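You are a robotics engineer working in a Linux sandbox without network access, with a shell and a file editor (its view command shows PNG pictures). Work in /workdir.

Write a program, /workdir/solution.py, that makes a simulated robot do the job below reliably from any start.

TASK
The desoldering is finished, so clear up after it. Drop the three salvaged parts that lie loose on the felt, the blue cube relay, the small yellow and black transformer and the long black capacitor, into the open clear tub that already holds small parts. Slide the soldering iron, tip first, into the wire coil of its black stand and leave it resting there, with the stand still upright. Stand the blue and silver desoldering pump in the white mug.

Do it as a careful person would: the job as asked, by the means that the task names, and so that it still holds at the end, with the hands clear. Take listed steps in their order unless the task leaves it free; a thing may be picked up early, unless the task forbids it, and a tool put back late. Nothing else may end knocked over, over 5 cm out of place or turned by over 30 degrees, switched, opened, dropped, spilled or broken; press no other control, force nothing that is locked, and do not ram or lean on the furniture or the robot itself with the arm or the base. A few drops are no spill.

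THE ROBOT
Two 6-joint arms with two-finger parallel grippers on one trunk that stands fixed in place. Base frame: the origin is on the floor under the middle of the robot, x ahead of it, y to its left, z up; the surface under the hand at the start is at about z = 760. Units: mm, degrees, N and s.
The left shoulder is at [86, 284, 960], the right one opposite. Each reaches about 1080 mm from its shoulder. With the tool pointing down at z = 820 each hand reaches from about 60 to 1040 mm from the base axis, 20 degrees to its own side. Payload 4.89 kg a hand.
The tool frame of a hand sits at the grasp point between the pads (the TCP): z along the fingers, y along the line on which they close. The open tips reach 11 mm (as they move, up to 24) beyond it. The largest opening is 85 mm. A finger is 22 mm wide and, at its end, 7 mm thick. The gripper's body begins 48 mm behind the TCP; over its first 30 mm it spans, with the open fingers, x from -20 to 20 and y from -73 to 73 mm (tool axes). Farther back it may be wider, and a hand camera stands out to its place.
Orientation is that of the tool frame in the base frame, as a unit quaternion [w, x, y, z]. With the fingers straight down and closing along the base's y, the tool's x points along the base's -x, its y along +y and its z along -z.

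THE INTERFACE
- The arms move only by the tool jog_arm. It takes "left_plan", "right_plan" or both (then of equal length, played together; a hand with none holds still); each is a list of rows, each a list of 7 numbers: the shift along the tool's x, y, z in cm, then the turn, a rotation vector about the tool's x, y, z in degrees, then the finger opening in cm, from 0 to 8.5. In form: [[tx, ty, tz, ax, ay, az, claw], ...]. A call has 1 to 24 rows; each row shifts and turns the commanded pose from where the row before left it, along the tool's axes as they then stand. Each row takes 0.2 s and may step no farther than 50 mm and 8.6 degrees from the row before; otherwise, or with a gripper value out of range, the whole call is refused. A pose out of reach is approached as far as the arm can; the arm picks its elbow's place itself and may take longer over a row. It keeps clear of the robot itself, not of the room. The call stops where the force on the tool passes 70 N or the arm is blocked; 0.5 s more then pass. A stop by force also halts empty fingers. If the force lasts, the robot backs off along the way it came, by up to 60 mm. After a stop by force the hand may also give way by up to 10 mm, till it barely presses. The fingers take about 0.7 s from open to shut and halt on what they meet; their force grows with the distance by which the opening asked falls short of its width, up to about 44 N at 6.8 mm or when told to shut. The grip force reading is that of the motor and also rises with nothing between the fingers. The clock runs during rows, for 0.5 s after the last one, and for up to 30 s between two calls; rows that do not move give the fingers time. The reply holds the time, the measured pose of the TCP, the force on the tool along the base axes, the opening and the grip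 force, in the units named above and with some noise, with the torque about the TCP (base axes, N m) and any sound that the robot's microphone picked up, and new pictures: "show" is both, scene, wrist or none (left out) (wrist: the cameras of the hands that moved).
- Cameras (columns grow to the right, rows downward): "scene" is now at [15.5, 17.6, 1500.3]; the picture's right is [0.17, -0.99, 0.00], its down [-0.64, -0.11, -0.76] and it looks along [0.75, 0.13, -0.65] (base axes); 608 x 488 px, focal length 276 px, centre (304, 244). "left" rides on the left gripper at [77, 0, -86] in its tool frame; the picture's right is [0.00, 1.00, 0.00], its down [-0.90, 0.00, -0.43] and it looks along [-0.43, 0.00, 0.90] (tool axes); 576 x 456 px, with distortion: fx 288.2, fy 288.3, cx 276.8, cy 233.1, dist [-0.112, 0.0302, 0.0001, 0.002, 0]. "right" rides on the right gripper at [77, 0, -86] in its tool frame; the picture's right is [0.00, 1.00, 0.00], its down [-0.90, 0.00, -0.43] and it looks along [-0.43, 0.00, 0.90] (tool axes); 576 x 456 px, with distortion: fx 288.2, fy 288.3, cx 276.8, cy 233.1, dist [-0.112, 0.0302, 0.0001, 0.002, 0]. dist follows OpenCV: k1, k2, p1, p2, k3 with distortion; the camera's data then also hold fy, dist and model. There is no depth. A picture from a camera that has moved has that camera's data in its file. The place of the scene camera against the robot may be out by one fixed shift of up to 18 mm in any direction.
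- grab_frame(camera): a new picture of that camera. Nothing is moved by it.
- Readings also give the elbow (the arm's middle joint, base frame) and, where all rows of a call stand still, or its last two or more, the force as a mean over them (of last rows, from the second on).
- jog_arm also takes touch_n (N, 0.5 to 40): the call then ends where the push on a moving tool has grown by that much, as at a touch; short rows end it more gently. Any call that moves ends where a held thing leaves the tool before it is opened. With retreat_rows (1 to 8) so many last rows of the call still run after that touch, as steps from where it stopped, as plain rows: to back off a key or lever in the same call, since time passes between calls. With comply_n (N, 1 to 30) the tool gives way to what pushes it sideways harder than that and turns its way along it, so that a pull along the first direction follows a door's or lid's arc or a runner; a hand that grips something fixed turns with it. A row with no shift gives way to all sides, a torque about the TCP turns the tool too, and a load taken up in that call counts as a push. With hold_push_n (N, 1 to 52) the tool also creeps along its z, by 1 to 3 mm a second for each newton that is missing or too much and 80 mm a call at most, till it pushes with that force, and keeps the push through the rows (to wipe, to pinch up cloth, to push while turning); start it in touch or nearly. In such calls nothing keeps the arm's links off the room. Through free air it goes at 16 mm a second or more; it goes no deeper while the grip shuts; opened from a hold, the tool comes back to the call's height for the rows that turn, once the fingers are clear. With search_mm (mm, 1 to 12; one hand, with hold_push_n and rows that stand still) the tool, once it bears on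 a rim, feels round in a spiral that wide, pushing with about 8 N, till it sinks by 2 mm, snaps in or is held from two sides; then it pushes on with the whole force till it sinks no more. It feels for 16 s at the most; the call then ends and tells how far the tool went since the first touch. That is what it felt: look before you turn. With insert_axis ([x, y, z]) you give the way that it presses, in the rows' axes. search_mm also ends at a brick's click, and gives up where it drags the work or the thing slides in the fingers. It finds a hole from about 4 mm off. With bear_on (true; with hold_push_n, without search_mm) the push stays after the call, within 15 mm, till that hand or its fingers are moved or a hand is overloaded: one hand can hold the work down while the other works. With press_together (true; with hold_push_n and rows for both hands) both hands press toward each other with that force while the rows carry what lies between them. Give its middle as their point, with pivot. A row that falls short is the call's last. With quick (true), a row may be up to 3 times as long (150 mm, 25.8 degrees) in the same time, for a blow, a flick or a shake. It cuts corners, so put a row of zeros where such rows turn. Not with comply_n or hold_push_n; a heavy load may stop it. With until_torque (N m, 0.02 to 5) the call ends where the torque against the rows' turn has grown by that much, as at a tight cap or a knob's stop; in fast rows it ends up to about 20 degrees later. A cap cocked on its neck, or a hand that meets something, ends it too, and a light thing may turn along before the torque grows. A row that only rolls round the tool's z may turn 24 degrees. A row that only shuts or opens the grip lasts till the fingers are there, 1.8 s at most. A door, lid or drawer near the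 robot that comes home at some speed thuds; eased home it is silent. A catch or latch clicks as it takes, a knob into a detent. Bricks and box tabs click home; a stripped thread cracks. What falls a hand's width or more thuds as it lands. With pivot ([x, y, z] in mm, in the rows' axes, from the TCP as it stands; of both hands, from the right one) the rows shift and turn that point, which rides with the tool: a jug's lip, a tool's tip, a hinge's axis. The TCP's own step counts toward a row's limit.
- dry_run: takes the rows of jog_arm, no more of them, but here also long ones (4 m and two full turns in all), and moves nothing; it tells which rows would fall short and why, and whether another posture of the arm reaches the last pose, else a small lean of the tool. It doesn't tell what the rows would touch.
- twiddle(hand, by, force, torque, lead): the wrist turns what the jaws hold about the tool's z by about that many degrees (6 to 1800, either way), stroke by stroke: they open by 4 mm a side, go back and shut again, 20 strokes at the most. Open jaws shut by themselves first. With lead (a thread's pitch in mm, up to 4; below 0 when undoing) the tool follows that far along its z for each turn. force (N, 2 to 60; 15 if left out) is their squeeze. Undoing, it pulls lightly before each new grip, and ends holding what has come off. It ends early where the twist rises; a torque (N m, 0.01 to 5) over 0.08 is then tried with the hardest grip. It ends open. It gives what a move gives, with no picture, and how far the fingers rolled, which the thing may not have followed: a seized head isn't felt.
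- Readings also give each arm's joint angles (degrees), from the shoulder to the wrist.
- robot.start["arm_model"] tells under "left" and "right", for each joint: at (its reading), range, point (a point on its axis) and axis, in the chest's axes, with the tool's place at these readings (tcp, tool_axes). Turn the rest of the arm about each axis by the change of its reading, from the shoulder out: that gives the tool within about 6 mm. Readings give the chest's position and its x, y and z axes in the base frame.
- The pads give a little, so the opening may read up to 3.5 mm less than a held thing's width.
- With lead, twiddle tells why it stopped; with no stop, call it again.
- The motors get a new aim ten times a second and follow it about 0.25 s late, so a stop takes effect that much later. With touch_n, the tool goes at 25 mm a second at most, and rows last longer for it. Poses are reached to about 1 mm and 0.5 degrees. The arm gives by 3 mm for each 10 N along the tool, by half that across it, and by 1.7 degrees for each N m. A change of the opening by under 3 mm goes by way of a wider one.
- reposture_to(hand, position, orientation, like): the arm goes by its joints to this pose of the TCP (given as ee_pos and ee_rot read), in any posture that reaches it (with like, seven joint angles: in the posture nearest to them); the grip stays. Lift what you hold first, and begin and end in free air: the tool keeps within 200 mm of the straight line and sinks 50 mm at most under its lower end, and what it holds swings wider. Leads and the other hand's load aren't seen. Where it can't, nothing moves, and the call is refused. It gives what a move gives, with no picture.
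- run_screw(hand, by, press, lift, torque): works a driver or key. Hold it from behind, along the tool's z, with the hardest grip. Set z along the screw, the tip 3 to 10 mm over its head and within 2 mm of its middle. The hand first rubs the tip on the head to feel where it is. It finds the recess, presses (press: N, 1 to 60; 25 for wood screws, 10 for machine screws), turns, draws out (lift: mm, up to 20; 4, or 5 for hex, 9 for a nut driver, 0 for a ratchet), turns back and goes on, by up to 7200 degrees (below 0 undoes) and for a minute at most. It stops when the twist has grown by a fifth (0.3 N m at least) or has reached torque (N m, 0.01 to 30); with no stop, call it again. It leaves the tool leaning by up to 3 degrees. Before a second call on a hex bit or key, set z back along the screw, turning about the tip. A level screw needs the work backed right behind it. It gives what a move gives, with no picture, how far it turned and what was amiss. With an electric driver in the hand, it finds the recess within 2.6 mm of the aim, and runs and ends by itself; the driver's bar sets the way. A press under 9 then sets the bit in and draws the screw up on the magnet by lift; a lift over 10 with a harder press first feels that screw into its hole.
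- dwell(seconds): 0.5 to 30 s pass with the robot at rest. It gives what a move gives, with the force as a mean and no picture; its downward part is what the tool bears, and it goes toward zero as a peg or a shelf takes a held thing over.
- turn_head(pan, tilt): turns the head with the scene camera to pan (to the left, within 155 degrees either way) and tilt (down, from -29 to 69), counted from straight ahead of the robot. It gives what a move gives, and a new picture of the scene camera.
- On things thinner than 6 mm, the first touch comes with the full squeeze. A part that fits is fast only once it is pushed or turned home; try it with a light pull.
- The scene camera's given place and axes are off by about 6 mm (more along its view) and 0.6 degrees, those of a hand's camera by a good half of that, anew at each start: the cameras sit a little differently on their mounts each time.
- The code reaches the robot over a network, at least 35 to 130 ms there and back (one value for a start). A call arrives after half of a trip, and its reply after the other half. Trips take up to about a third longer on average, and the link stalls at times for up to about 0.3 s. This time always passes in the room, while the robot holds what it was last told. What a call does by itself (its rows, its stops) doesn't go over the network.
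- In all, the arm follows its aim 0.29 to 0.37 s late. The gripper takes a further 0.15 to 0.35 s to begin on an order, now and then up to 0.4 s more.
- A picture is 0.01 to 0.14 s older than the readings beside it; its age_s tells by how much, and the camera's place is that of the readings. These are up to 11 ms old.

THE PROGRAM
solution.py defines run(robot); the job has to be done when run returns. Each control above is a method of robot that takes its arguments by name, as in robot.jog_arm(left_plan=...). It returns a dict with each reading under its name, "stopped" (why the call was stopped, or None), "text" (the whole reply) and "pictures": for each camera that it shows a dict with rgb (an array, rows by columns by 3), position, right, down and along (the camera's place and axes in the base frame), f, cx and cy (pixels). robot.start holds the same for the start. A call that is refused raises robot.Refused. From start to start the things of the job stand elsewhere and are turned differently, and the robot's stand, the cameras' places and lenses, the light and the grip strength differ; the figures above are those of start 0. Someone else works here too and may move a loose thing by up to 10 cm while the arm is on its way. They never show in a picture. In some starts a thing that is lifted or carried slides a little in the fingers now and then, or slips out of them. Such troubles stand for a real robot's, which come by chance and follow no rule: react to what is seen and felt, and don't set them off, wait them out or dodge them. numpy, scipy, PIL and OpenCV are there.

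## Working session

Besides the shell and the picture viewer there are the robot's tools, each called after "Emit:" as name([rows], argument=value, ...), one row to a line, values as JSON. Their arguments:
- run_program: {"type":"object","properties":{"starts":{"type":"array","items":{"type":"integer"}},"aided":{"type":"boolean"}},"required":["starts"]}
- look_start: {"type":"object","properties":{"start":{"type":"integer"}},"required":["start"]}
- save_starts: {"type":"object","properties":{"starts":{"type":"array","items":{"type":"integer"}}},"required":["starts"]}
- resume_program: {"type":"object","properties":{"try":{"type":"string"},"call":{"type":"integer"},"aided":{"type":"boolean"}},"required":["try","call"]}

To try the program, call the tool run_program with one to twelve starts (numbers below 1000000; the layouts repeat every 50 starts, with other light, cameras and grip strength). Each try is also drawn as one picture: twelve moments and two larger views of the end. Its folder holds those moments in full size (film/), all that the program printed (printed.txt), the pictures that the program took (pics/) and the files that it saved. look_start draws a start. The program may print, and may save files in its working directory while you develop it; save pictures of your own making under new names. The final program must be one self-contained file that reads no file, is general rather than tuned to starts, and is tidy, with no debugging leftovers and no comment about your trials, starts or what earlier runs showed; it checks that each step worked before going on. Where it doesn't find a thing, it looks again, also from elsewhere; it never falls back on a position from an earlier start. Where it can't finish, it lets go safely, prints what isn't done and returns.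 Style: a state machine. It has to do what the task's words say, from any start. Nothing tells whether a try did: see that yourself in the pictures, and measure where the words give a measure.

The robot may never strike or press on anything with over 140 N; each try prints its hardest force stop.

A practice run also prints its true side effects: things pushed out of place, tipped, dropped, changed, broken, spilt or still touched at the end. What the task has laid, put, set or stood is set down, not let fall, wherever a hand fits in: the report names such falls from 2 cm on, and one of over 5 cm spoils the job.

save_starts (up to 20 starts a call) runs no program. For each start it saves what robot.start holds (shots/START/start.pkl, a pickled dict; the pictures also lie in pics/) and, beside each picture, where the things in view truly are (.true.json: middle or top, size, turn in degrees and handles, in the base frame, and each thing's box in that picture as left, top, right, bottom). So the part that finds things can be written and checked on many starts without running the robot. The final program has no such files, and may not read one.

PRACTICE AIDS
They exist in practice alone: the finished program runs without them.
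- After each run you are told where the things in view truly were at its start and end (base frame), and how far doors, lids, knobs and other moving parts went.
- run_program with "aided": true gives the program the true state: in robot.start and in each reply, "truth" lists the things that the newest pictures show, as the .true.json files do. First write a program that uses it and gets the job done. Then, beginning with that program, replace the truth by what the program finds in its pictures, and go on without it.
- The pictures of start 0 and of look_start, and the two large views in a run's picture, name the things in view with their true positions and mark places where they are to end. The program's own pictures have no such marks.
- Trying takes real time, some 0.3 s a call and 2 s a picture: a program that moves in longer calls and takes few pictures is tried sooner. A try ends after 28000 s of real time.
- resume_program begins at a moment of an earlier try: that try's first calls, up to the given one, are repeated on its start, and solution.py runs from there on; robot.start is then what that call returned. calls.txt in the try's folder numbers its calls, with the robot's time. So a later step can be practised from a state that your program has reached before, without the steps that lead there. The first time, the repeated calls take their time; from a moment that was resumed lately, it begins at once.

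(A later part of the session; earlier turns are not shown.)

```bash
cd /workdir && cat src/g_chores.py
```

```text
# ---------------------------------------------------------------- the chores

def pinch(point, R, width, opening):
    """The tool pose, turned like R, that closes on a point with the fingertips just off the felt."""
    tips = TABLE + 2.0 + 11.0 * abs(R[2, 0]) + (opening / 2 + 6.0) * abs(R[2, 1])
    return shift(*point) @ R @ shift(z=(point[2] - tips) / -R[2, 2] - finger_reach(width))


class Chore:
    """One thing and its target. Each kind of chore gives these figures:

    width, narrowest, opening, loosen: the fingers' gap on the thing, its least, the gap before it, the play after it
    choices, lift, step_over: how many grips to weigh, the first rise, the rise of fingertips that met something
    stops: the distances from the seat at which to look again on the way in
    beyond, touch, slack: how far past the seat to feel, with what force, and how far short of it will do
    spread: the distance from the target's middle within which the thing may lie in it
    """
    touch = 2.2

    def passage(self, seat, way_out, place):
        """The tool's poses before, at and after the seat in a target at `place`."""
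        return [shift(*self.stops[0] * way_out) @ seat, seat, self.retreat(seat, way_out)]

    def arrived(self, short, met):
        """Whether the thing is in its target, this far short of the seat and having met something or not."""
        return short < self.slack

    def over_target(self, places):
        """Whether the thing was last known to be at or over its target."""
        offset = apply(places[self.thing], self.thing.middle) - places[self.target][:3, 3]
        return np.hypot(*offset[:2]) < self.spread


class PartChore(Chore):
    """A loose part goes into the tub, to its own side of it if there is room."""
    target, spread, lift, loosen, step_over = TUB, 50.0, 60.0, 8.0, 3.0
    stops, slack, beyond, choices = (70.0,), 25.0, 0.0, 1

    def __init__(self, thing, width, turns, rolls, side):
        self.thing, self.text, self.turns, self.rolls = thing, f'the {thing.name} into the tub', turns, rolls
        self.width, self.narrowest, self.opening = width, width - 6, width + 16
        self.spots = ((0, 12 * heading(side)), (8, np.zeros(3)))
        self.leans = [((abs(pitch) + abs(roll)) / 3, downward(yaw, pitch, roll))
                      for yaw, pitch, roll in box(range(0, 360, 20), range(-36, 37, 12), (0, -12, 12, -24, 24))]

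    def grips(self, T):
        """Pairs (cost, tool pose) for taking the thing where it lies."""
        point = apply(T, self.thing.middle)
        return [(max(pitch / 3, -pitch / 1.5) + abs(skew) + 1.5 * abs(roll),
                 pinch(point, downward(yaw_of(T) + yaw + skew, pitch, roll), self.width, self.opening))
                for yaw, skew, pitch, roll in box(self.turns, range(-30, 31, 10), range(-24, 49, 8), self.rolls)]

    def seats(self, place, hold):
        """Triples (cost, tool pose at the end, way out) for bringing the thing to a target at `place`."""
        back = shift(*-apply(hold, self.thing.middle))
        return [(cost + extra + (height - 27) * 1.2,
                 shift(*place[:3, 3] + spot + height * UP + (62 - height) * R[:3, 2] * (1, 1, 0)) @ R @ back,
                 unit(UP - R[:3, 2]))
                for cost, R in self.leans for extra, spot in self.spots for height in (27, 36, 46)]

    def retreat(self, seat, way_out):
        return shift(*self.stops[0] * way_out) @ seat


class RodChore(Chore):
    """A long tool is taken from above, with the fingers slanted towards its front end."""
    opening, spread, lift, loosen, step_over, choices = 36.0, 160.0, 110.0, 20.0, 5.0, 20

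    def grips(self, T):
        grips = []
        for cost, station, most in self.stations:
            point = apply(T, (station, 0, 0))
            grips += [(cost + (most - slant) / 3, pinch(point, downward(yaw_of(T) + 180, slant), self.width, 0))
                      for slant in range(most, -16, -12)]
            grips += [(cost + 14 + (most - slant) / 3, pinch(point, downward(yaw_of(T), -slant), self.width, 0))
                      for slant in (24, 12, 0, -12)]
        return grips

    def retreat(self, seat, way_out):
        return seat @ shift(z=-60)


class IronChore(RodChore):
    """The iron's seat is where its grip meets the collar; from there it is worked home, up to its white ring."""
    thing, target, text = IRON, STAND, 'the soldering iron into its stand'
    width, narrowest, stations = 18.5, 14.0, ((0, 132, 42), (3, 120, 42), (3, 145, 42))
    DEPTH, HOME, SAG, TWIST = 68.0, 17.0, 8.0, 14.0
    stops, slack, beyond, touch = (DEPTH + 24, 24.0), 12.0, -1.5, 1.5

    def seats(self, place, hold):
        """The grip is a close fit, and slides in freely at these angles about its axis."""
        coil = place @ COIL
        return [(abs(roll) / 6, coil @ shift(-self.DEPTH) @ turn(x=roll) @ inverse(hold), coil[:3, 0])
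                for roll in (-67.5, -22.5, 22.5, 67.5)]

    def passage(self, seat, way_out, place):
        home = shift(*-self.HOME * way_out) @ seat
        twisted = [about(place @ COIL, turn(x=angle)) @ seat for angle in (-self.TWIST, self.TWIST)]
        return super().passage(seat, way_out, place) + [home, self.eased(seat, place, 0), *twisted]

    def strokes(self):
        """Runs of moves in the coil's frame that feel for the bore, lane by lane and at several angles.

        They all go down the collar's face, because a stroke up it would push the stand along.
        """
        lanes = sorted(box((0, self.TWIST, -self.TWIST), 0.9 * np.arange(-2, 3)),
                       key=lambda lane: abs(lane[0]) / 10 + abs(lane[1]))
        return [[shift(lift, side, height) @ turn(x=roll) for height in np.interp(range(8), (wait, 5), (top, top - 1.4))]
                for roll, side in lanes for top, lift, wait in ((2.4, 1, 2), (1.0, 0, 0), (-0.4, 0, 0))]

    def eased(self, tool, place, sunk):
        """The iron has play in the coil, most of it short of home, and falling through it could tip the stand over."""
        sag, drop = (self.SAG, shift(1, 0, -2)) if sunk < 6 else (self.SAG / 2, shift(0.7, 0, -0.7))
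        return about(place @ COIL @ shift(z=-10), drop @ turn(y=sag)) @ tool

    def rests(self, place):
        """Poses in which the thing may rest in a target at `place`."""
        return [place @ COIL @ shift(z=-sag / 4) @ turn(y=sag) @ shift(-self.DEPTH - sunk)
                for sunk, sag in ((self.HOME, 2), (self.HOME / 2, 3), (0, self.SAG / 2), (0, self.SAG))]


class PumpChore(RodChore):
    """The pump is stood on its nozzle, close to leaning on the mug's rim."""
    thing, target, text = PUMP, MUG, 'the desoldering pump into the mug'
    width, narrowest, stations = 21.0, 6.0, ((0, 176, 54), (16, 121, 24))
    FLOOR, LEAN = 8.0, 12.0
    stops, slack, beyond = (112.0,), 12.0, 7.0

    def seats(self, place, hold):
        return [(abs(roll) / 6, place @ shift(z=self.FLOOR) @ turn(z=yaw) @ turn(y=self.LEAN - 90) @ turn(x=roll)
                 @ inverse(hold), UP) for yaw in range(0, 360, 15) for roll in (0, -40, 40)]

    def arrived(self, short, met):
        return met and short < self.slack

    def rests(self, place):
        """Poses in which the thing may rest in a target at `place`."""
        return [place @ turn(z=yaw) @ shift(24 - 87 * np.tan(np.radians(lean)), 0, self.FLOOR) @ turn(y=lean - 90)
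                for lean in (12, 19, 26, 32) for yaw in range(0, 360, 12)]


class AsideChore(PumpChore):
    """A pump that lies on the iron's cord would roll away as the cord rises, so it is first laid beside it."""
    text = 'the desoldering pump off the cord'
```

```bash
cd /workdir && cat src/h_job.py
```

```text
# ---------------------------------------------------------------- the state machine

class Job:
    """Each state is a method that does one step, checks it and returns the next state.

    The job:     begin -> choose -> (a chore -> choose) ... -> inspect -> choose -> finish
    A chore:     overlook -> approach -> grasp -> carry -> align -> lower -> release -> verify
    The iron:    ... grasp -> hoist -> carry -> align -> lower -> find_bore -> press_home -> ease -> release ...
    Making way:  overlook -> approach -> grasp -> set_aside -> set_down
    A setback:   [back_out ->] recover -> relocate, set_down, choose or finish
    """
    HOVER, TRIES = 85.0, 7
    TIGHTEST = -5.0  # The room's model has more than this to spare; it is used up only as a last resort.

    def __init__(self, robot):
        self.robot, self.body = robot, Body(robot)
        self.bench = Bench(self.body)
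        self.chores = [PartChore(RELAY, 16.0, (0, 90, 180, 270), (0, -8, 8, -16, 16), 0),
                       PartChore(TRANSFORMER, 15.0, (0, 90, 180, 270), (0, -8, 8), 120),
                       PartChore(CAPACITOR, 12.5, (0, 180), (0, -8, 8), 240), IronChore(), PumpChore()]
        self.done, self.setbacks, self.inspected = set(), collections.Counter(), False
        self.chore, self.hand, self.watchers, self.failed_grips = self.chores[0], 'left', [], []
        self.grip = self.hold = self.seat = self.way_out = None

    def run(self):
        state = self.begin
        while state:
            try:
                state = state()
            except (Trouble, self.robot.Refused) as trouble:
                print(f'{state.__name__}: {trouble}')
                state = None if state == self.finish else self.recover

    # -- planning

    def best_seat(self, hand, hold):
        """The best (cost, tool pose, way out) at the target for a thing held like this, or None."""
        chore, place = self.chore, self.bench.places[self.chore.target]
        seats = chore.seats(place, hold)
        poses = [chore.passage(T, out, place) for _, T, out in seats]
        best = self.body.rank(hand, [seat[0] for seat in seats], poses, self.TIGHTEST,
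                              opening=chore.width + chore.loosen, load=NOTHING, ignore=chore.thing, parked=True)
        return next(((cost, *seats[k][1:]) for cost, k in best), None)

    def entrance(self):
        """Choose the seat for the thing in the hand, and return the tool pose before it."""
        seat = self.best_seat(self.hand, self.hold)
        if not seat:
            raise Trouble(f'no room at the {self.chore.target.name}')
        _, self.seat, self.way_out = seat
        return self.drawn(self.seat, self.chore.stops[0])

    def best_grip(self, inertia=0):
        """The best (hand, tool pose) for taking the thing, with its target in mind. A change of plan costs `inertia`."""
        chore = self.chore
        place = self.bench.places[chore.thing]
        costs, grips = zip(*chore.grips(place))
        costs = costs + 80 * self.bench.clutter(chore.thing, grips, chore.width, chore.opening)
        for failed in self.failed_grips:
            costs += [15 * (sum(gap(G, failed)) < 20) for G in grips]
        poses = [[G @ shift(z=-self.HOVER), G, shift(z=chore.lift) @ G] for G in grips]
        options, how = [], dict(opening=chore.opening, ignore=chore.thing, parked=True)
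        for hand in HANDS:
            extra = np.array([inertia * (hand != self.hand or gap(G, self.body.tool(hand))[1] > 20) for G in grips])
            extra = extra + max(-SIDE[hand] * place[1, 3] - 150, 0) / 20
            for cost, k in self.body.rank(hand, costs + extra, poses, self.TIGHTEST, chore.choices, pads=False, **how):
                seat = self.best_seat(hand, inverse(grips[k]) @ place)
                if seat:
                    options.append((cost + seat[0], hand, k, shift(*chore.stops[0] * seat[2]) @ seat[1]))
        options.sort(key=lambda option: option[0])
        for detours, (_, hand, k, goal) in itertools.product((0, 300), options):
            load = moved(inverse(grips[k]) @ place, chore.thing.balls)
            if self.body.route(hand, goal, poses[k][2], detours, load=load, **how):
                return hand, grips[k]
        raise Trouble(f'no room to take the {chore.thing.name}')

    # -- what is in the hand

    def holding(self):
        return self.hold is not None and self.body.width(self.hand) > self.chore.narrowest

    def check_hold(self):
        if not self.holding():
            raise Trouble(f'the {self.chore.thing.name} is not in the hand')

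    def set_hold(self, hold):
        self.hold = hold
        body, thing = self.body, self.chore.thing
        for carried, balls in ((body.load, thing.balls), (body.cord_ends, thing.cord_ends)):
            carried[self.hand] = NOTHING if hold is None else moved(hold, balls)

    def measure_hold(self, views):
        """Take from the pictures how a long tool lies in the fingers now; a thin grip is off its axis."""
        chore = self.chore
        views = [view.without(self.bench.places[chore.target], chore.target.solids) for view in views]
        off = (chore.width - self.body.width(self.hand)) / 2
        offsets = (-off, off) if off > 2 else [0]
        self.set_hold(chore.thing.in_fingers(views, self.body.tool(self.hand), self.hold, offsets))

    def let_go(self):
        """Open the fingers just clear of the thing, and remember where it left them."""
        body, hand = self.body, self.hand
        if self.hold is not None:
            self.bench.places[self.chore.thing] = body.tool(hand) @ self.hold
        self.set_hold(None)
        body.set_claw(hand, max(body.width(hand), self.chore.width) + self.chore.loosen)

    def lay_down(self):
        """Lower the thing until it bears on something, and leave it there."""
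        body, hand = self.body, self.hand
        height = lowest(moved(body.tool(hand), body.load[hand])) - TABLE
        body.slide(hand, shift(z=-height - 4) @ body.tool(hand), 4, touch_n=3)
        self.let_go()
        body.slide(hand, body.tool(hand) @ shift(z=-60))

    def short(self):
        """How far the tool is from the seat, along the way in."""
        return dot(self.body.tool(self.hand)[:3, 3] - self.seat[:3, 3], self.way_out)

    def drawn(self, T, short):
        """A tool pose, slid along the way in until it is this far from the seat."""
        return shift(*(short - dot(T[:3, 3] - self.seat[:3, 3], self.way_out)) * self.way_out) @ T

    def press(self, poses):
        """Push a long tool lightly along itself, through these poses at its present depth. Returns how far it sank."""
        body, hand, before = self.body, self.hand, self.short()
        poses = shift(*before * self.way_out) @ np.array(poses)
        body.jog(hand, [*between(body.tool(hand), poses[0], angle=8), *poses[1:]], hold_push_n=2.0,
                 insert_axis=(-self.hold[:3, 0]).tolist())
        self.check_hold()
        return before - self.short()

    # -- checks by eye

    def watch(self):
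        """New views from the watching cameras, without the fingers that work."""
        body, hand = self.body, self.hand
        fingers = finger_solids(body.width(hand))
        return [body.look(watcher).without(body.tool(hand), fingers) for watcher in self.watchers]

    def line_up(self, stop):
        """Look at the target and the thing, and correct until they are in line. False if that takes a new plan."""
        body, chore, hand = self.body, self.chore, self.hand
        for _ in range(4):
            views = self.watch()
            self.check_hold()
            if isinstance(chore, RodChore):
                self.measure_hold(views)
            views = [view.without(body.tool(hand) @ self.hold, chore.thing.solids) for view in views]
            in_view = chore.target.showing(views, self.bench.places[chore.target])
            if in_view and not self.bench.update(chore.target, views):
                return False
            _, self.seat, self.way_out = min(chore.seats(self.bench.places[chore.target], self.hold),
                                             key=lambda seat: sum(gap(seat[1], self.seat)))
            goal = self.drawn(self.seat, stop)
            distance, angle = gap(body.tool(hand), goal)
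            if distance > 25 or angle > 15:
                return False
            body.settle(hand, goal)
            if distance < 5 and angle < 3 or chore.target is TUB:
                return True
        return False

    def resting(self, views):
        """Whether the views show the target upright, and the thing in it or else gone from the felt."""
        chore, thing = self.chore, self.chore.thing
        if not self.bench.update(chore.target, views):
            return False
        place = self.bench.places[chore.target]
        if chore.target is TUB:
            return not self.bench.search(thing, views, around(place[:3, 3], 200), strictness=1.5)
        expected = max(chore.rests(place), key=lambda T: thing.quality(views, T, alone=False))
        T = thing.fit_free(views, expected)
        if thing.quality(views, T, alone=False) < 0.45 or gap(T, expected)[0] > 25:
            return False
        self.bench.note(thing, T)
        return True

    def confirmed(self):
        """Whether the thing is seen to rest in its target, from one side or another."""
        return any(map(self.resting, self.bench.glances(self.chore.target, [self.hand, OTHER[self.hand]])))

    # -- states

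    def begin(self):
        for hand in HANDS:
            T = self.body.tool(hand)
            self.body.slide(hand, shift(z=max(HIGH - T[2, 3], 1)) @ T, 36)
        self.bench.survey()
        if {IRON, PUMP} <= self.bench.sure and self.bench.on_cord(PUMP):
            self.chores.insert(len(PARTS), AsideChore())
        return self.choose

    def choose(self):
        if not self.bench.views:
            return self.begin
        left = [c for c in self.chores if c not in self.done and self.setbacks[c] < self.TRIES]
        if not left:
            return self.finish if self.inspected else self.inspect
        self.chore = left[0]
        return self.overlook if {self.chore.thing, self.chore.target} <= self.bench.sure else self.relocate

    def overlook(self):
        """Look down on the thing's place, to see that nothing has been put in the hand's way."""
        self.hand, _ = self.best_grip()
        self.bench.review(next(self.bench.glances(self.chore.thing, [self.hand]), []))
        return self.approach

    def approach(self):
        """Hover over the thing, and follow it until the view from there agrees with the plan."""
        body, chore = self.body, self.chore
        for looks in range(6):
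            hand, self.grip = self.best_grip(inertia=5 * looks ** 2)
            hover = self.grip @ shift(z=-self.HOVER)
            distance, angle = gap(body.tool(hand), hover)
            if looks and hand == self.hand and distance < 25 and angle < 25:
                body.slide(hand, hover)
                return self.grasp
            self.hand = hand
            body.park(OTHER[hand])
            body.set_claw(hand, chore.opening)
            body.travel(hand, hover)
            views = [self.bench.look(hand)]
            self.bench.review(views)
            if not self.bench.update(chore.thing, views):
                raise Trouble(f'the {chore.thing.name} is no longer there')
        raise Trouble(f'the {chore.thing.name} does not stay in one place')

    def grasp(self):
        """Close in by eye. What the fingertips meet in the last millimetres lies flat, and they close above it."""
        body, chore, hand = self.body, self.chore, self.hand
        place = self.bench.places[chore.thing]
        hold = inverse(self.grip) @ place
        for height, options in ((32, {}), (0, dict(step=5, touch_n=4))):
            goal = place @ inverse(hold) @ shift(z=-height)
            met = body.slide(hand, goal, **options)
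            if met and gap(body.tool(hand), goal)[0] > 6:
                raise Trouble(f'the fingers met something on the way to the {chore.thing.name}')
            seen = self.bench.nearby(chore.thing, body.look(hand), place)
            if seen is not None:
                place = seen if gap(seen, place)[1] < 5 else pose(seen[:3, 3], place[:3, :3])  # No room to turn here.
            elif height:
                raise Trouble(f'the {chore.thing.name} has moved')
        body.settle(hand, shift(z=chore.step_over if met else 0) @ place @ inverse(hold))
        body.set_claw(hand, 0)
        if not chore.narrowest < body.width(hand) < chore.width + 8:
            raise Trouble(f'the fingers did not close on the {chore.thing.name}')
        self.set_hold(inverse(body.tool(hand)) @ place)
        self.bench.take(chore.thing)
        if body.slide(hand, shift(z=chore.lift) @ body.tool(hand)):
            raise Trouble(f'the {chore.thing.name} did not come up')
        self.check_hold()
        return {AsideChore: self.set_aside, IronChore: self.hoist}.get(type(chore), self.carry)

    def set_aside(self):
        self.chores.remove(self.chore)
        self.bench.places[self.chore.thing] = self.bench.aside(self.chore.thing)
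        return self.set_down

    def hoist(self):
        """Cross the bench high up, so that the cord passes over the small things and does not sweep them along."""
        for T, height in ((self.body.tool(self.hand), 440), (self.entrance(), 380)):
            self.body.soar(self.hand, T, height)
            self.check_hold()
        return self.carry

    def carry(self):
        """Bring the thing before its target."""
        self.body.park(OTHER[self.hand])
        self.body.travel(self.hand, self.entrance(), 24)
        self.check_hold()
        return self.align

    def align(self):
        """Have the free hand watch a long tool from the side, and line the thing up before its target."""
        body, chore, hand = self.body, self.chore, self.hand
        self.watchers = [hand]
        if isinstance(chore, RodChore):
            across, point = self.seat[:3, 1], (body.tool(hand) @ self.hold)[:3, 3] - 20 * self.way_out
            body.reserved[hand] = chore.passage(self.seat, self.way_out, self.bench.places[chore.target])
            sides, all_round = np.array([across, -across]) - 0.7 * UP, ring(1, -0.8, 12)
            if any(body.gaze(OTHER[hand], point, sights, distance)
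                   for sights, distance in ((sides, 170), (sides, 240), (all_round, 300), (all_round, 390))):
                self.watchers.append(OTHER[hand])
            body.reserved[hand] = []
        if not self.line_up(chore.stops[0]):
            raise Trouble(f'the {chore.thing.name} is not in line with the {chore.target.name}')
        return self.lower

    def lower(self):
        """Go in, looking again on the way where the fit is close, and the last bit by feel."""
        body, chore, hand = self.body, self.chore, self.hand
        for stop in chore.stops[1:]:
            if body.slide(hand, self.drawn(self.seat, stop), 5, touch_n=3) or not self.line_up(stop):
                return self.back_out
        body.slide(hand, self.drawn(self.seat, 14), 5, touch_n=3)
        met = body.slide(hand, self.drawn(self.seat, -chore.beyond), 1.2, touch_n=chore.touch)
        self.check_hold()
        if not chore.arrived(self.short(), met):
            return self.back_out
        return self.find_bore if chore.target is STAND else self.release

    def find_bore(self):
        """Press the iron on the collar, and stroke it over that until its grip sinks in."""
        coil, face = self.bench.places[STAND] @ COIL, -2.0
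        for stroke in [[shift()] * 10, *self.chore.strokes()]:
            self.press([about(coil, move) @ self.seat for move in stroke])
            face = max(face, min(self.short(), 0))
            if self.short() < face - 4:
                break
        return self.press_home if self.short() < 4 else self.back_out

    def press_home(self):
        """Push the iron on. Where it wedges, rolling it one way frees it, and the other way only turns the stand."""
        body, chore, hand = self.body, self.chore, self.hand
        way = 1 if (inverse(self.seat @ self.hold) @ body.tool(hand) @ self.hold)[2, 1] < 0 else -1
        rolls = chore.rolls(way, self.short())
        while rolls:
            roll = rolls.pop(0)
            sunk = self.press([self.drawn(body.tool(hand), 0) @ about(self.hold, turn(x=roll))] * 9)
            if self.short() < -chore.HOME - 10:
                return self.back_out
            if sunk > 1.5:
                way = np.sign(roll) or way
                rolls = chore.rolls(way, self.short())
            elif self.short() < 2 - chore.HOME:
                break
        return self.ease

    def ease(self):
        """Let the iron's rear end sink to where it will rest."""
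        body, hand = self.body, self.hand
        body.slide(hand, self.chore.eased(body.tool(hand), self.bench.places[STAND], -self.short()), 2)
        return self.release

    def back_out(self):
        self.check_hold()
        self.body.slide(self.hand, self.drawn(self.body.tool(self.hand), self.chore.stops[0]), 5)
        raise Trouble(f'the {self.chore.thing.name} did not come to bear in the {self.chore.target.name}')

    def release(self):
        body, chore, hand = self.body, self.chore, self.hand
        self.let_go()
        if isinstance(chore, RodChore):
            body.room.put(chore.thing, self.bench.places[chore.thing])
        if body.slide(hand, chore.retreat(body.tool(hand), self.way_out)):
            raise Trouble(f'the hand did not come clear of the {chore.thing.name}')
        return self.verify

    def verify(self):
        """Look at the thing in its target. A hand beside the iron rises clear of the cord before it turns."""
        views = self.watch()
        if self.chore.thing is IRON:
            self.body.park(OTHER[self.hand])
            self.body.soar(self.hand, self.body.tool(self.hand), 400)
        if not self.resting(views) and not self.confirmed():
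            raise Trouble(f'the {self.chore.thing.name} is not seen in the {self.chore.target.name}')
        self.done.add(self.chore)
        return self.choose

    def recover(self):
        """Count the setback. Go on with what is in the hand, or free the hand and doubt the thing's place."""
        body, chore, hand = self.body, self.chore, self.hand
        self.setbacks[chore] += 1
        body.reserved[hand] = []
        self.failed_grips += [self.grip] if self.grip is not None else []
        if self.setbacks[chore] > self.TRIES + 2:
            return self.finish
        if self.holding():
            self.bench.sure.discard(chore.target)
            afresh = self.setbacks[chore] % 4 == 0 or self.setbacks[chore] >= self.TRIES
            return self.set_down if afresh or isinstance(chore, AsideChore) else self.relocate
        self.let_go()
        if body.judge(hand, [body.tool(hand)])[0] < 40:
            body.slide(hand, body.tool(hand) @ shift(z=-60))
        self.bench.lose(chore.thing)
        return self.choose

    def relocate(self):
        """Look again for whichever of the thing and its target is in doubt."""
        chore, bench, hands = self.chore, self.bench, [self.hand, OTHER[self.hand]]
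        bench.locate(chore.target, hands[::-1] if self.holding() else hands)
        if self.holding():
            return self.carry
        if chore.thing in bench.places and chore.over_target(bench.places) and self.confirmed():
            self.done.add(chore)
            return self.choose
        bench.locate(chore.thing, hands)
        return self.overlook

    def set_down(self):
        """Put the thing at its place on the felt, or below the hand if there is no way there."""
        self.body.park(OTHER[self.hand])
        self.body.visit(self.hand, [shift(z=50) @ self.bench.places[self.chore.thing] @ inverse(self.hold)], 24)
        self.lay_down()
        self.bench.update(self.chore.thing, [self.bench.look(self.hand)])
        return self.choose

    def inspect(self):
        """A last look at the long tools, which later work may have disturbed."""
        self.inspected = True
        for self.chore in [c for c in self.chores if c in self.done and isinstance(c, RodChore)]:
            if not self.confirmed():
                self.done.remove(self.chore)
                self.bench.sure.discard(self.chore.thing)
        return self.choose

    def finish(self):
        for chore in self.chores:
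            if chore not in self.done:
                print('Not done:', chore.text)
        if self.holding():
            self.lay_down()
        for hand in HANDS:
            self.body.park(hand)
        return None


def run(robot):
    Job(robot).run()
```

```bash
cd /workdir && cat dev/hook.py && cat dev/ed.py && cat dev/build.py && cat dev/trace.py && ls runs | tail -20
```

```text
import os
_S=int(os.getcwd().split('start')[-1]); _C=collections.Counter()
def _patch(cls,name):
    def deco(f):
        old=getattr(cls,name)
        @functools.wraps(old)
        def g(s,*a,**k): return f(old,s,*a,**k)
        setattr(cls,name,g)
    return deco
job.chores=[c for c in job.chores if c.thing is IRON]
_ERR=[0,-6,12,22,0] if _S%2 else [0,6,-12,0,20]; _C['k']=0
def _seats(self, place, hold):
    coil = place @ COIL
    return [(abs(roll) / 6, coil @ shift(-self.DEPTH) @ turn(x=roll+_ERR[_C['k']]) @ inverse(hold), coil[:3, 0]) for roll in (-67.5, -22.5, 22.5, 67.5)]
IronChore.seats=_seats
def _true():
    job.robot.grab_frame(camera=job.watchers[-1])
    s,i=_T['soldering iron stand'],_T['soldering iron']
    S=shift(*np.array(s['centre'])-13.5*heading(s['yaw']+90)-(0,0,58))@turn(z=s['yaw']); p=apply(inverse(S@COIL),i['centre'])
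    _C.setdefault('S0',np.r_[s['centre'],s['yaw']])
    return 'true',np.round([123-p[0],p[1],p[2]],1),'tilt',i['tilt'],'stand',(np.r_[s['centre'],s['yaw']]-_C['S0']).astype(int),s['tilt']
def _roll():
    I=inverse(job.bench.places[STAND]@COIL)@job.body.tool(job.hand)@job.hold
    return round(Rotation.from_matrix(I[:3,:3]).as_rotvec(degrees=True)[0])
_seq=[]
@_patch(Body,'jog')
def _(old,s,h,poses,**k):
    o=old(s,h,poses,**k)
    if 'hold_push_n' in k:
        r=_roll(); _seq.append((f'<{r}>' if abs(r-_C.get('r',999))>3 else '')+f'{_where()[0]:.0f}')
        if abs(r-_C.get('r',999))>3: _C['r']=r
    return o
def _moment():
    b=job.body; h=job.hand; r=job.robot
    F=np.array(r.dwell(seconds=30)[h+'_mean force']); M=np.mean([r.dwell(seconds=0.5)[h+'_ft_torque'] for _ in range(30)],0)
    S=job.bench.places[STAND]; p=job.drawn(b.tool(h),-17)[:3,3]; e=apply(S,(0,39,0))
    _p('W load',(S[:3,:3].T@F*100).round(),'M',round(-1000*dot(M+np.cross((p-e)/1000,F),S[:3,0])))
@_patch(Job,'line_up')
def _(old,s,stop):
    o=old(s,stop)
    if stop==24 and _C['k']==0 and not _C['m']: _C['m']=1; _true(); 0 and _moment()
    return o
@_patch(IronChore,'eased')
def _(old,s,tool,place,sunk):
    if _J['state']!='ease': return old(s,tool,place,sunk)
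    _p('W err',_ERR[_C['k']],'w',job.body.width(job.hand),' '.join(_seq),'uv',_where()[1:],*_true()); _seq.clear(); _C.pop('r'); _C.pop('S0'); _true()
    return old(s,tool,place,sunk) if _C['k']==len(_ERR)-1 else tool
@_patch(Job,'release')
def _(old,s):
    if _C['k']<len(_ERR)-1:
        s.body.slide(s.hand,s.drawn(s.body.tool(s.hand),24),4)
        _C['k']+=1
        _, s.seat, s.way_out = min(s.chore.seats(s.bench.places[STAND], s.hold), key=lambda seat: sum(gap(seat[1], s.body.tool(s.hand))))
        s.body.slide(s.hand,s.drawn(s.seat,24),8); s.bench.stand_views=[]
        s.line_up(24) or s.line_up(24)
        return s.lower
    _p('W eased',*_true()); return old(s)
@_patch(Job,'back_out')
def _(old,s):
    _p('W bo',_ERR[_C['k']],' '.join(_seq),*_true()); _seq.clear(); return old(s)
@_patch(Job,'let_go')
def _(old,s):
    old(s); s.watchers and _p('W open',*_true())
@_patch(Job,'verify')
def _(old,s):
    _p('W end',*_true()); raise _Stop
def sub(p,*pairs):
    p=p if p[0]=='/' else '/workdir/src/'+p; s=open(p).read()
    for a,b in pairs:
        assert s.count(a)==1,(p,a,s.count(a)); s=s.replace(a,b)
    open(p,'w').write(s)
def cut(p,a,b,new):
    p=p if p[0]=='/' else '/workdir/src/'+p; s=open(p).read(); assert s.count(a)==1,(a,s.count(a)); i=s.index(a); j=s.index(b,i) if b else len(s)
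    open(p,'w').write(s[:i]+new+s[j:])
import sys,glob
parts=sorted(glob.glob('/workdir/src/*.py'))
txt='\n'.join(open(p).read().rstrip('\n')+'\n' for p in parts if not (len(sys.argv)>2 and p.split('/')[-1][0] in sys.argv[2]))
txt=txt.replace('\n\n\n\n','\n\n\n')
open('/workdir/dev/sol.py','w').write(txt)
if len(sys.argv)>1 and sys.argv[1]!='-': txt+='\n\n'+open(sys.argv[1]).read()
open('/workdir/solution.py','w').write(txt)
# ---- dev tracing
import pickle, time, sys, functools
sys.path.insert(0,'/workdir/dev')
np.set_printoptions(precision=1,suppress=True,linewidth=200)
_LOG=[]; _JOG=[]; _F=open('trace.txt','w'); _T={}; _t0=time.time(); _J={}
def _p(*a): print(f'[{time.time()-_t0:4.0f}|{_J["job"].body.state["time_s"]:5.1f}|c{_J.get("n",0)}]',*a,file=_F,flush=True)
_NAMES={'relay':'blue relay','transformer':'small yellow transformer','capacitor':'long black capacitor','iron':'soldering iron','pump':'blue desoldering pump','stand':'soldering iron stand','tub':'clear parts tub','mug':'mug'}
def _err(m,T):
    t=_T.get(_NAMES[m.name])
    if t is None or T is None or 'centre' not in t: return ''
    c=np.array(t['centre']); y=t['yaw']
    if m is MUG: c=c-19*heading(y)
    if m is STAND: c=c-13.5*heading(y+90)
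    if m is CAPACITOR: y+=90
    mid={'iron':(120.5,0,0),'pump':(104,0,0)}.get(m.name,(0,0,0)); sym=getattr(m,'symmetry',1e-6)
    return 'err',np.r_[(apply(T,mid)-c)[:3 if m.name in('iron','pump') else 2],(yaw_of(T)-y+sym/2)%sym-sym/2],'tilt',t.get('tilt')
class _R:
    def __init__(s,r): s.r=r; s.start=r.start; s.Refused=r.Refused
    def __getattr__(s,n):
        def call(**k):
            _J['n']=_J.get('n',0)+1
            o=getattr(s.r,n)(**k)
            for t in o.get('truth') or []: _T[t['name']]=t
            if n=='grab_frame':
                b=_J['job'].body; h=k['camera']
                _LOG.append(dict(tag=_J.get('state'),hand=h,pic=o['pictures'][h],tool=b.tool(h),opening=b.width(h),truth=o.get('truth'),mount=b.mounts[h],call=_J['n'],hold=_J['job'].hold,chore=_J['job'].chore and _J['job'].chore.thing.name,holder=_J['job'].hand))
            if n=='jog_arm':
                h='left' if 'left_plan' in k else 'right'; f=np.array(o[h+'_contact_force'])
                _JOG.append(dict(call=_J['n'],hand=h,rows=k[h+'_plan'],pos=o[h+'_ee_pos'],q=o[h+'_joint angles'],f=f,w=o[h+'_width'],stopped=o['stopped'],text=o['text']))
                snd=[l[-70:] for l in o['text'].split('\n') if 'sound' in l.lower() or 'heard' in l.lower() or 'out of reach' in l]
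                if o['stopped'] or np.abs(f).max()>3.5 or snd or 'touch_n' in k: _p('  jog',h,np.array(o[h+'_ee_pos']),'F',f,'w',o[h+'_width'],(o['stopped'] or '')[:110],*snd)
            return o
        return call
def _wrap(cls,name,fmt):
    f=getattr(cls,name)
    @functools.wraps(f)
    def g(s,*a,**k):
        o=f(s,*a,**k); t=fmt(s,o,*a,**k)
        if t: _p('  '+name,*t)
        return o
    setattr(cls,name,g)
for _c in (Solid,Vessel):
    _wrap(_c,'find',lambda s,o,*a,**k:(s.name,f'{o[0]:.2f}',None if o[1] is None else np.r_[o[1][:2,3],yaw_of(o[1])],*_err(s,o[1])))
_wrap(Solid,'track',lambda s,o,*a,**k:(s.name,f'{o[0]:.2f}',*_err(s,o[1])))
_note=Bench.note
def _n2(s,m,T,*a):
    if m in s.places and m in (TUB,MUG,STAND) and gap(s.places[m],T)[0]>6: _p('  MOVED',m.name,T[:2,3]-s.places[m][:2,3],*_err(m,T))
    if m is STAND and _J.get('state') in ('align','lower'): _p('  stand at',*_err(m,T))
    return _note(s,m,T,*a)
Bench.note=_n2
_wrap(Body,'soar',lambda s,o,h,T,*a:(s.tool(h)[:3,3],'from',T[:3,3]))
_wrap(Job,'carry',lambda s,o:('seat',s.seat[:3,3],'z',s.seat[:3,2]*10))
_wrap(Body,'set_claw',lambda s,o,h,w:(h,round(w),'->',s.width(h)) if w==0 else None)
_wrap(Body,'gaze',lambda s,o,h,p,*a,**k:(h,o,o and (s.tool(h)@s.mounts[h])[:3,3]-p))
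_wrap(Job,'best_grip',lambda s,o,**k:(o[0],o[1][:3,3],'yaw',round(yaw_of(o[1])),'pitch',round(np.degrees(np.arcsin(o[1][2,0]))),'roll',round(np.degrees(np.arcsin(o[1][2,1])))))
_wrap(Job,'measure_hold',lambda s,o,*a:('tip',s.hold[:3,3],'axis',np.degrees(np.arcsin(s.hold[2:3,0])),*_err(s.chore.thing,s.body.tool(s.hand)@s.hold)))
def _where():
    j=_J['job']; C=j.bench.places[STAND]@COIL; p=(inverse(C)@j.body.tool(j.hand)@j.hold@shift(68))[:3,3]; return np.array([68-p[0],p[1],p[2]])
_W=[]
_wrap(Body,'jog',lambda s,o,*a,**k:_W.append(_where()) if 'hold_push_n' in k else None)
_wrap(Job,'ease',lambda s,o:('work_in',o.__name__,*[f'{w[0]:.0f}' for w in _W],'uv',_W[-1][1:],_W.clear() or ''))
_wrap(Job,'resting',lambda s,o,*a:(o,))
_wrap(Tool,'fit_free',lambda s,o,V,T,*a:(s.name,f'{s.quality(V,o,False):.2f}','moved',np.array(gap(o,T)),'elev',round(np.degrees(np.arcsin(o[2,0]))),*_err(s,o)))
_lower=Job.lower
def _l(s):
    o=_lower(s)
    if s.chore.thing is IRON: _p('  touch at',_where())
    return o
_l.__name__='lower'; Job.lower=_l
def _state(name):
    f=getattr(Job,name)
    @functools.wraps(f)
    def g(s):
        _J['state']=name; _p(name.upper(),s.chore.thing.name if s.chore else '')
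        try: return f(s)
        except Exception as e: _p('!!',repr(e)); raise
    setattr(Job,name,g)
for _n in 'begin overlook approach grasp set_aside hoist carry align lower find_bore press_home ease back_out release verify recover relocate set_down inspect finish'.split():
    if hasattr(Job,_n): _state(_n)
class _Stop(Exception): pass
def run(robot):
    job=_J['job']=Job(_R(robot))
    try:
        globals()['job']=job; exec(open('/workdir/dev/hook.py').read(),globals()); job.run()
    except _Stop: pass
    finally:
        _p('END'); pickle.dump(dict(log=_LOG,jog=_JOG,mounts=job.body.mounts,height=getattr(job.body.room,'height',None)),open('log.pkl','wb'))
053_start64
053_start67
053_start83
054_start133
054_start180
054_start57
054_start60
054_start64
054_start89
055_start107
055_start114
055_start139
055_start183
055_start230
056_start110
056_start157
056_start164
056_start189
056_start233
056_start280
```

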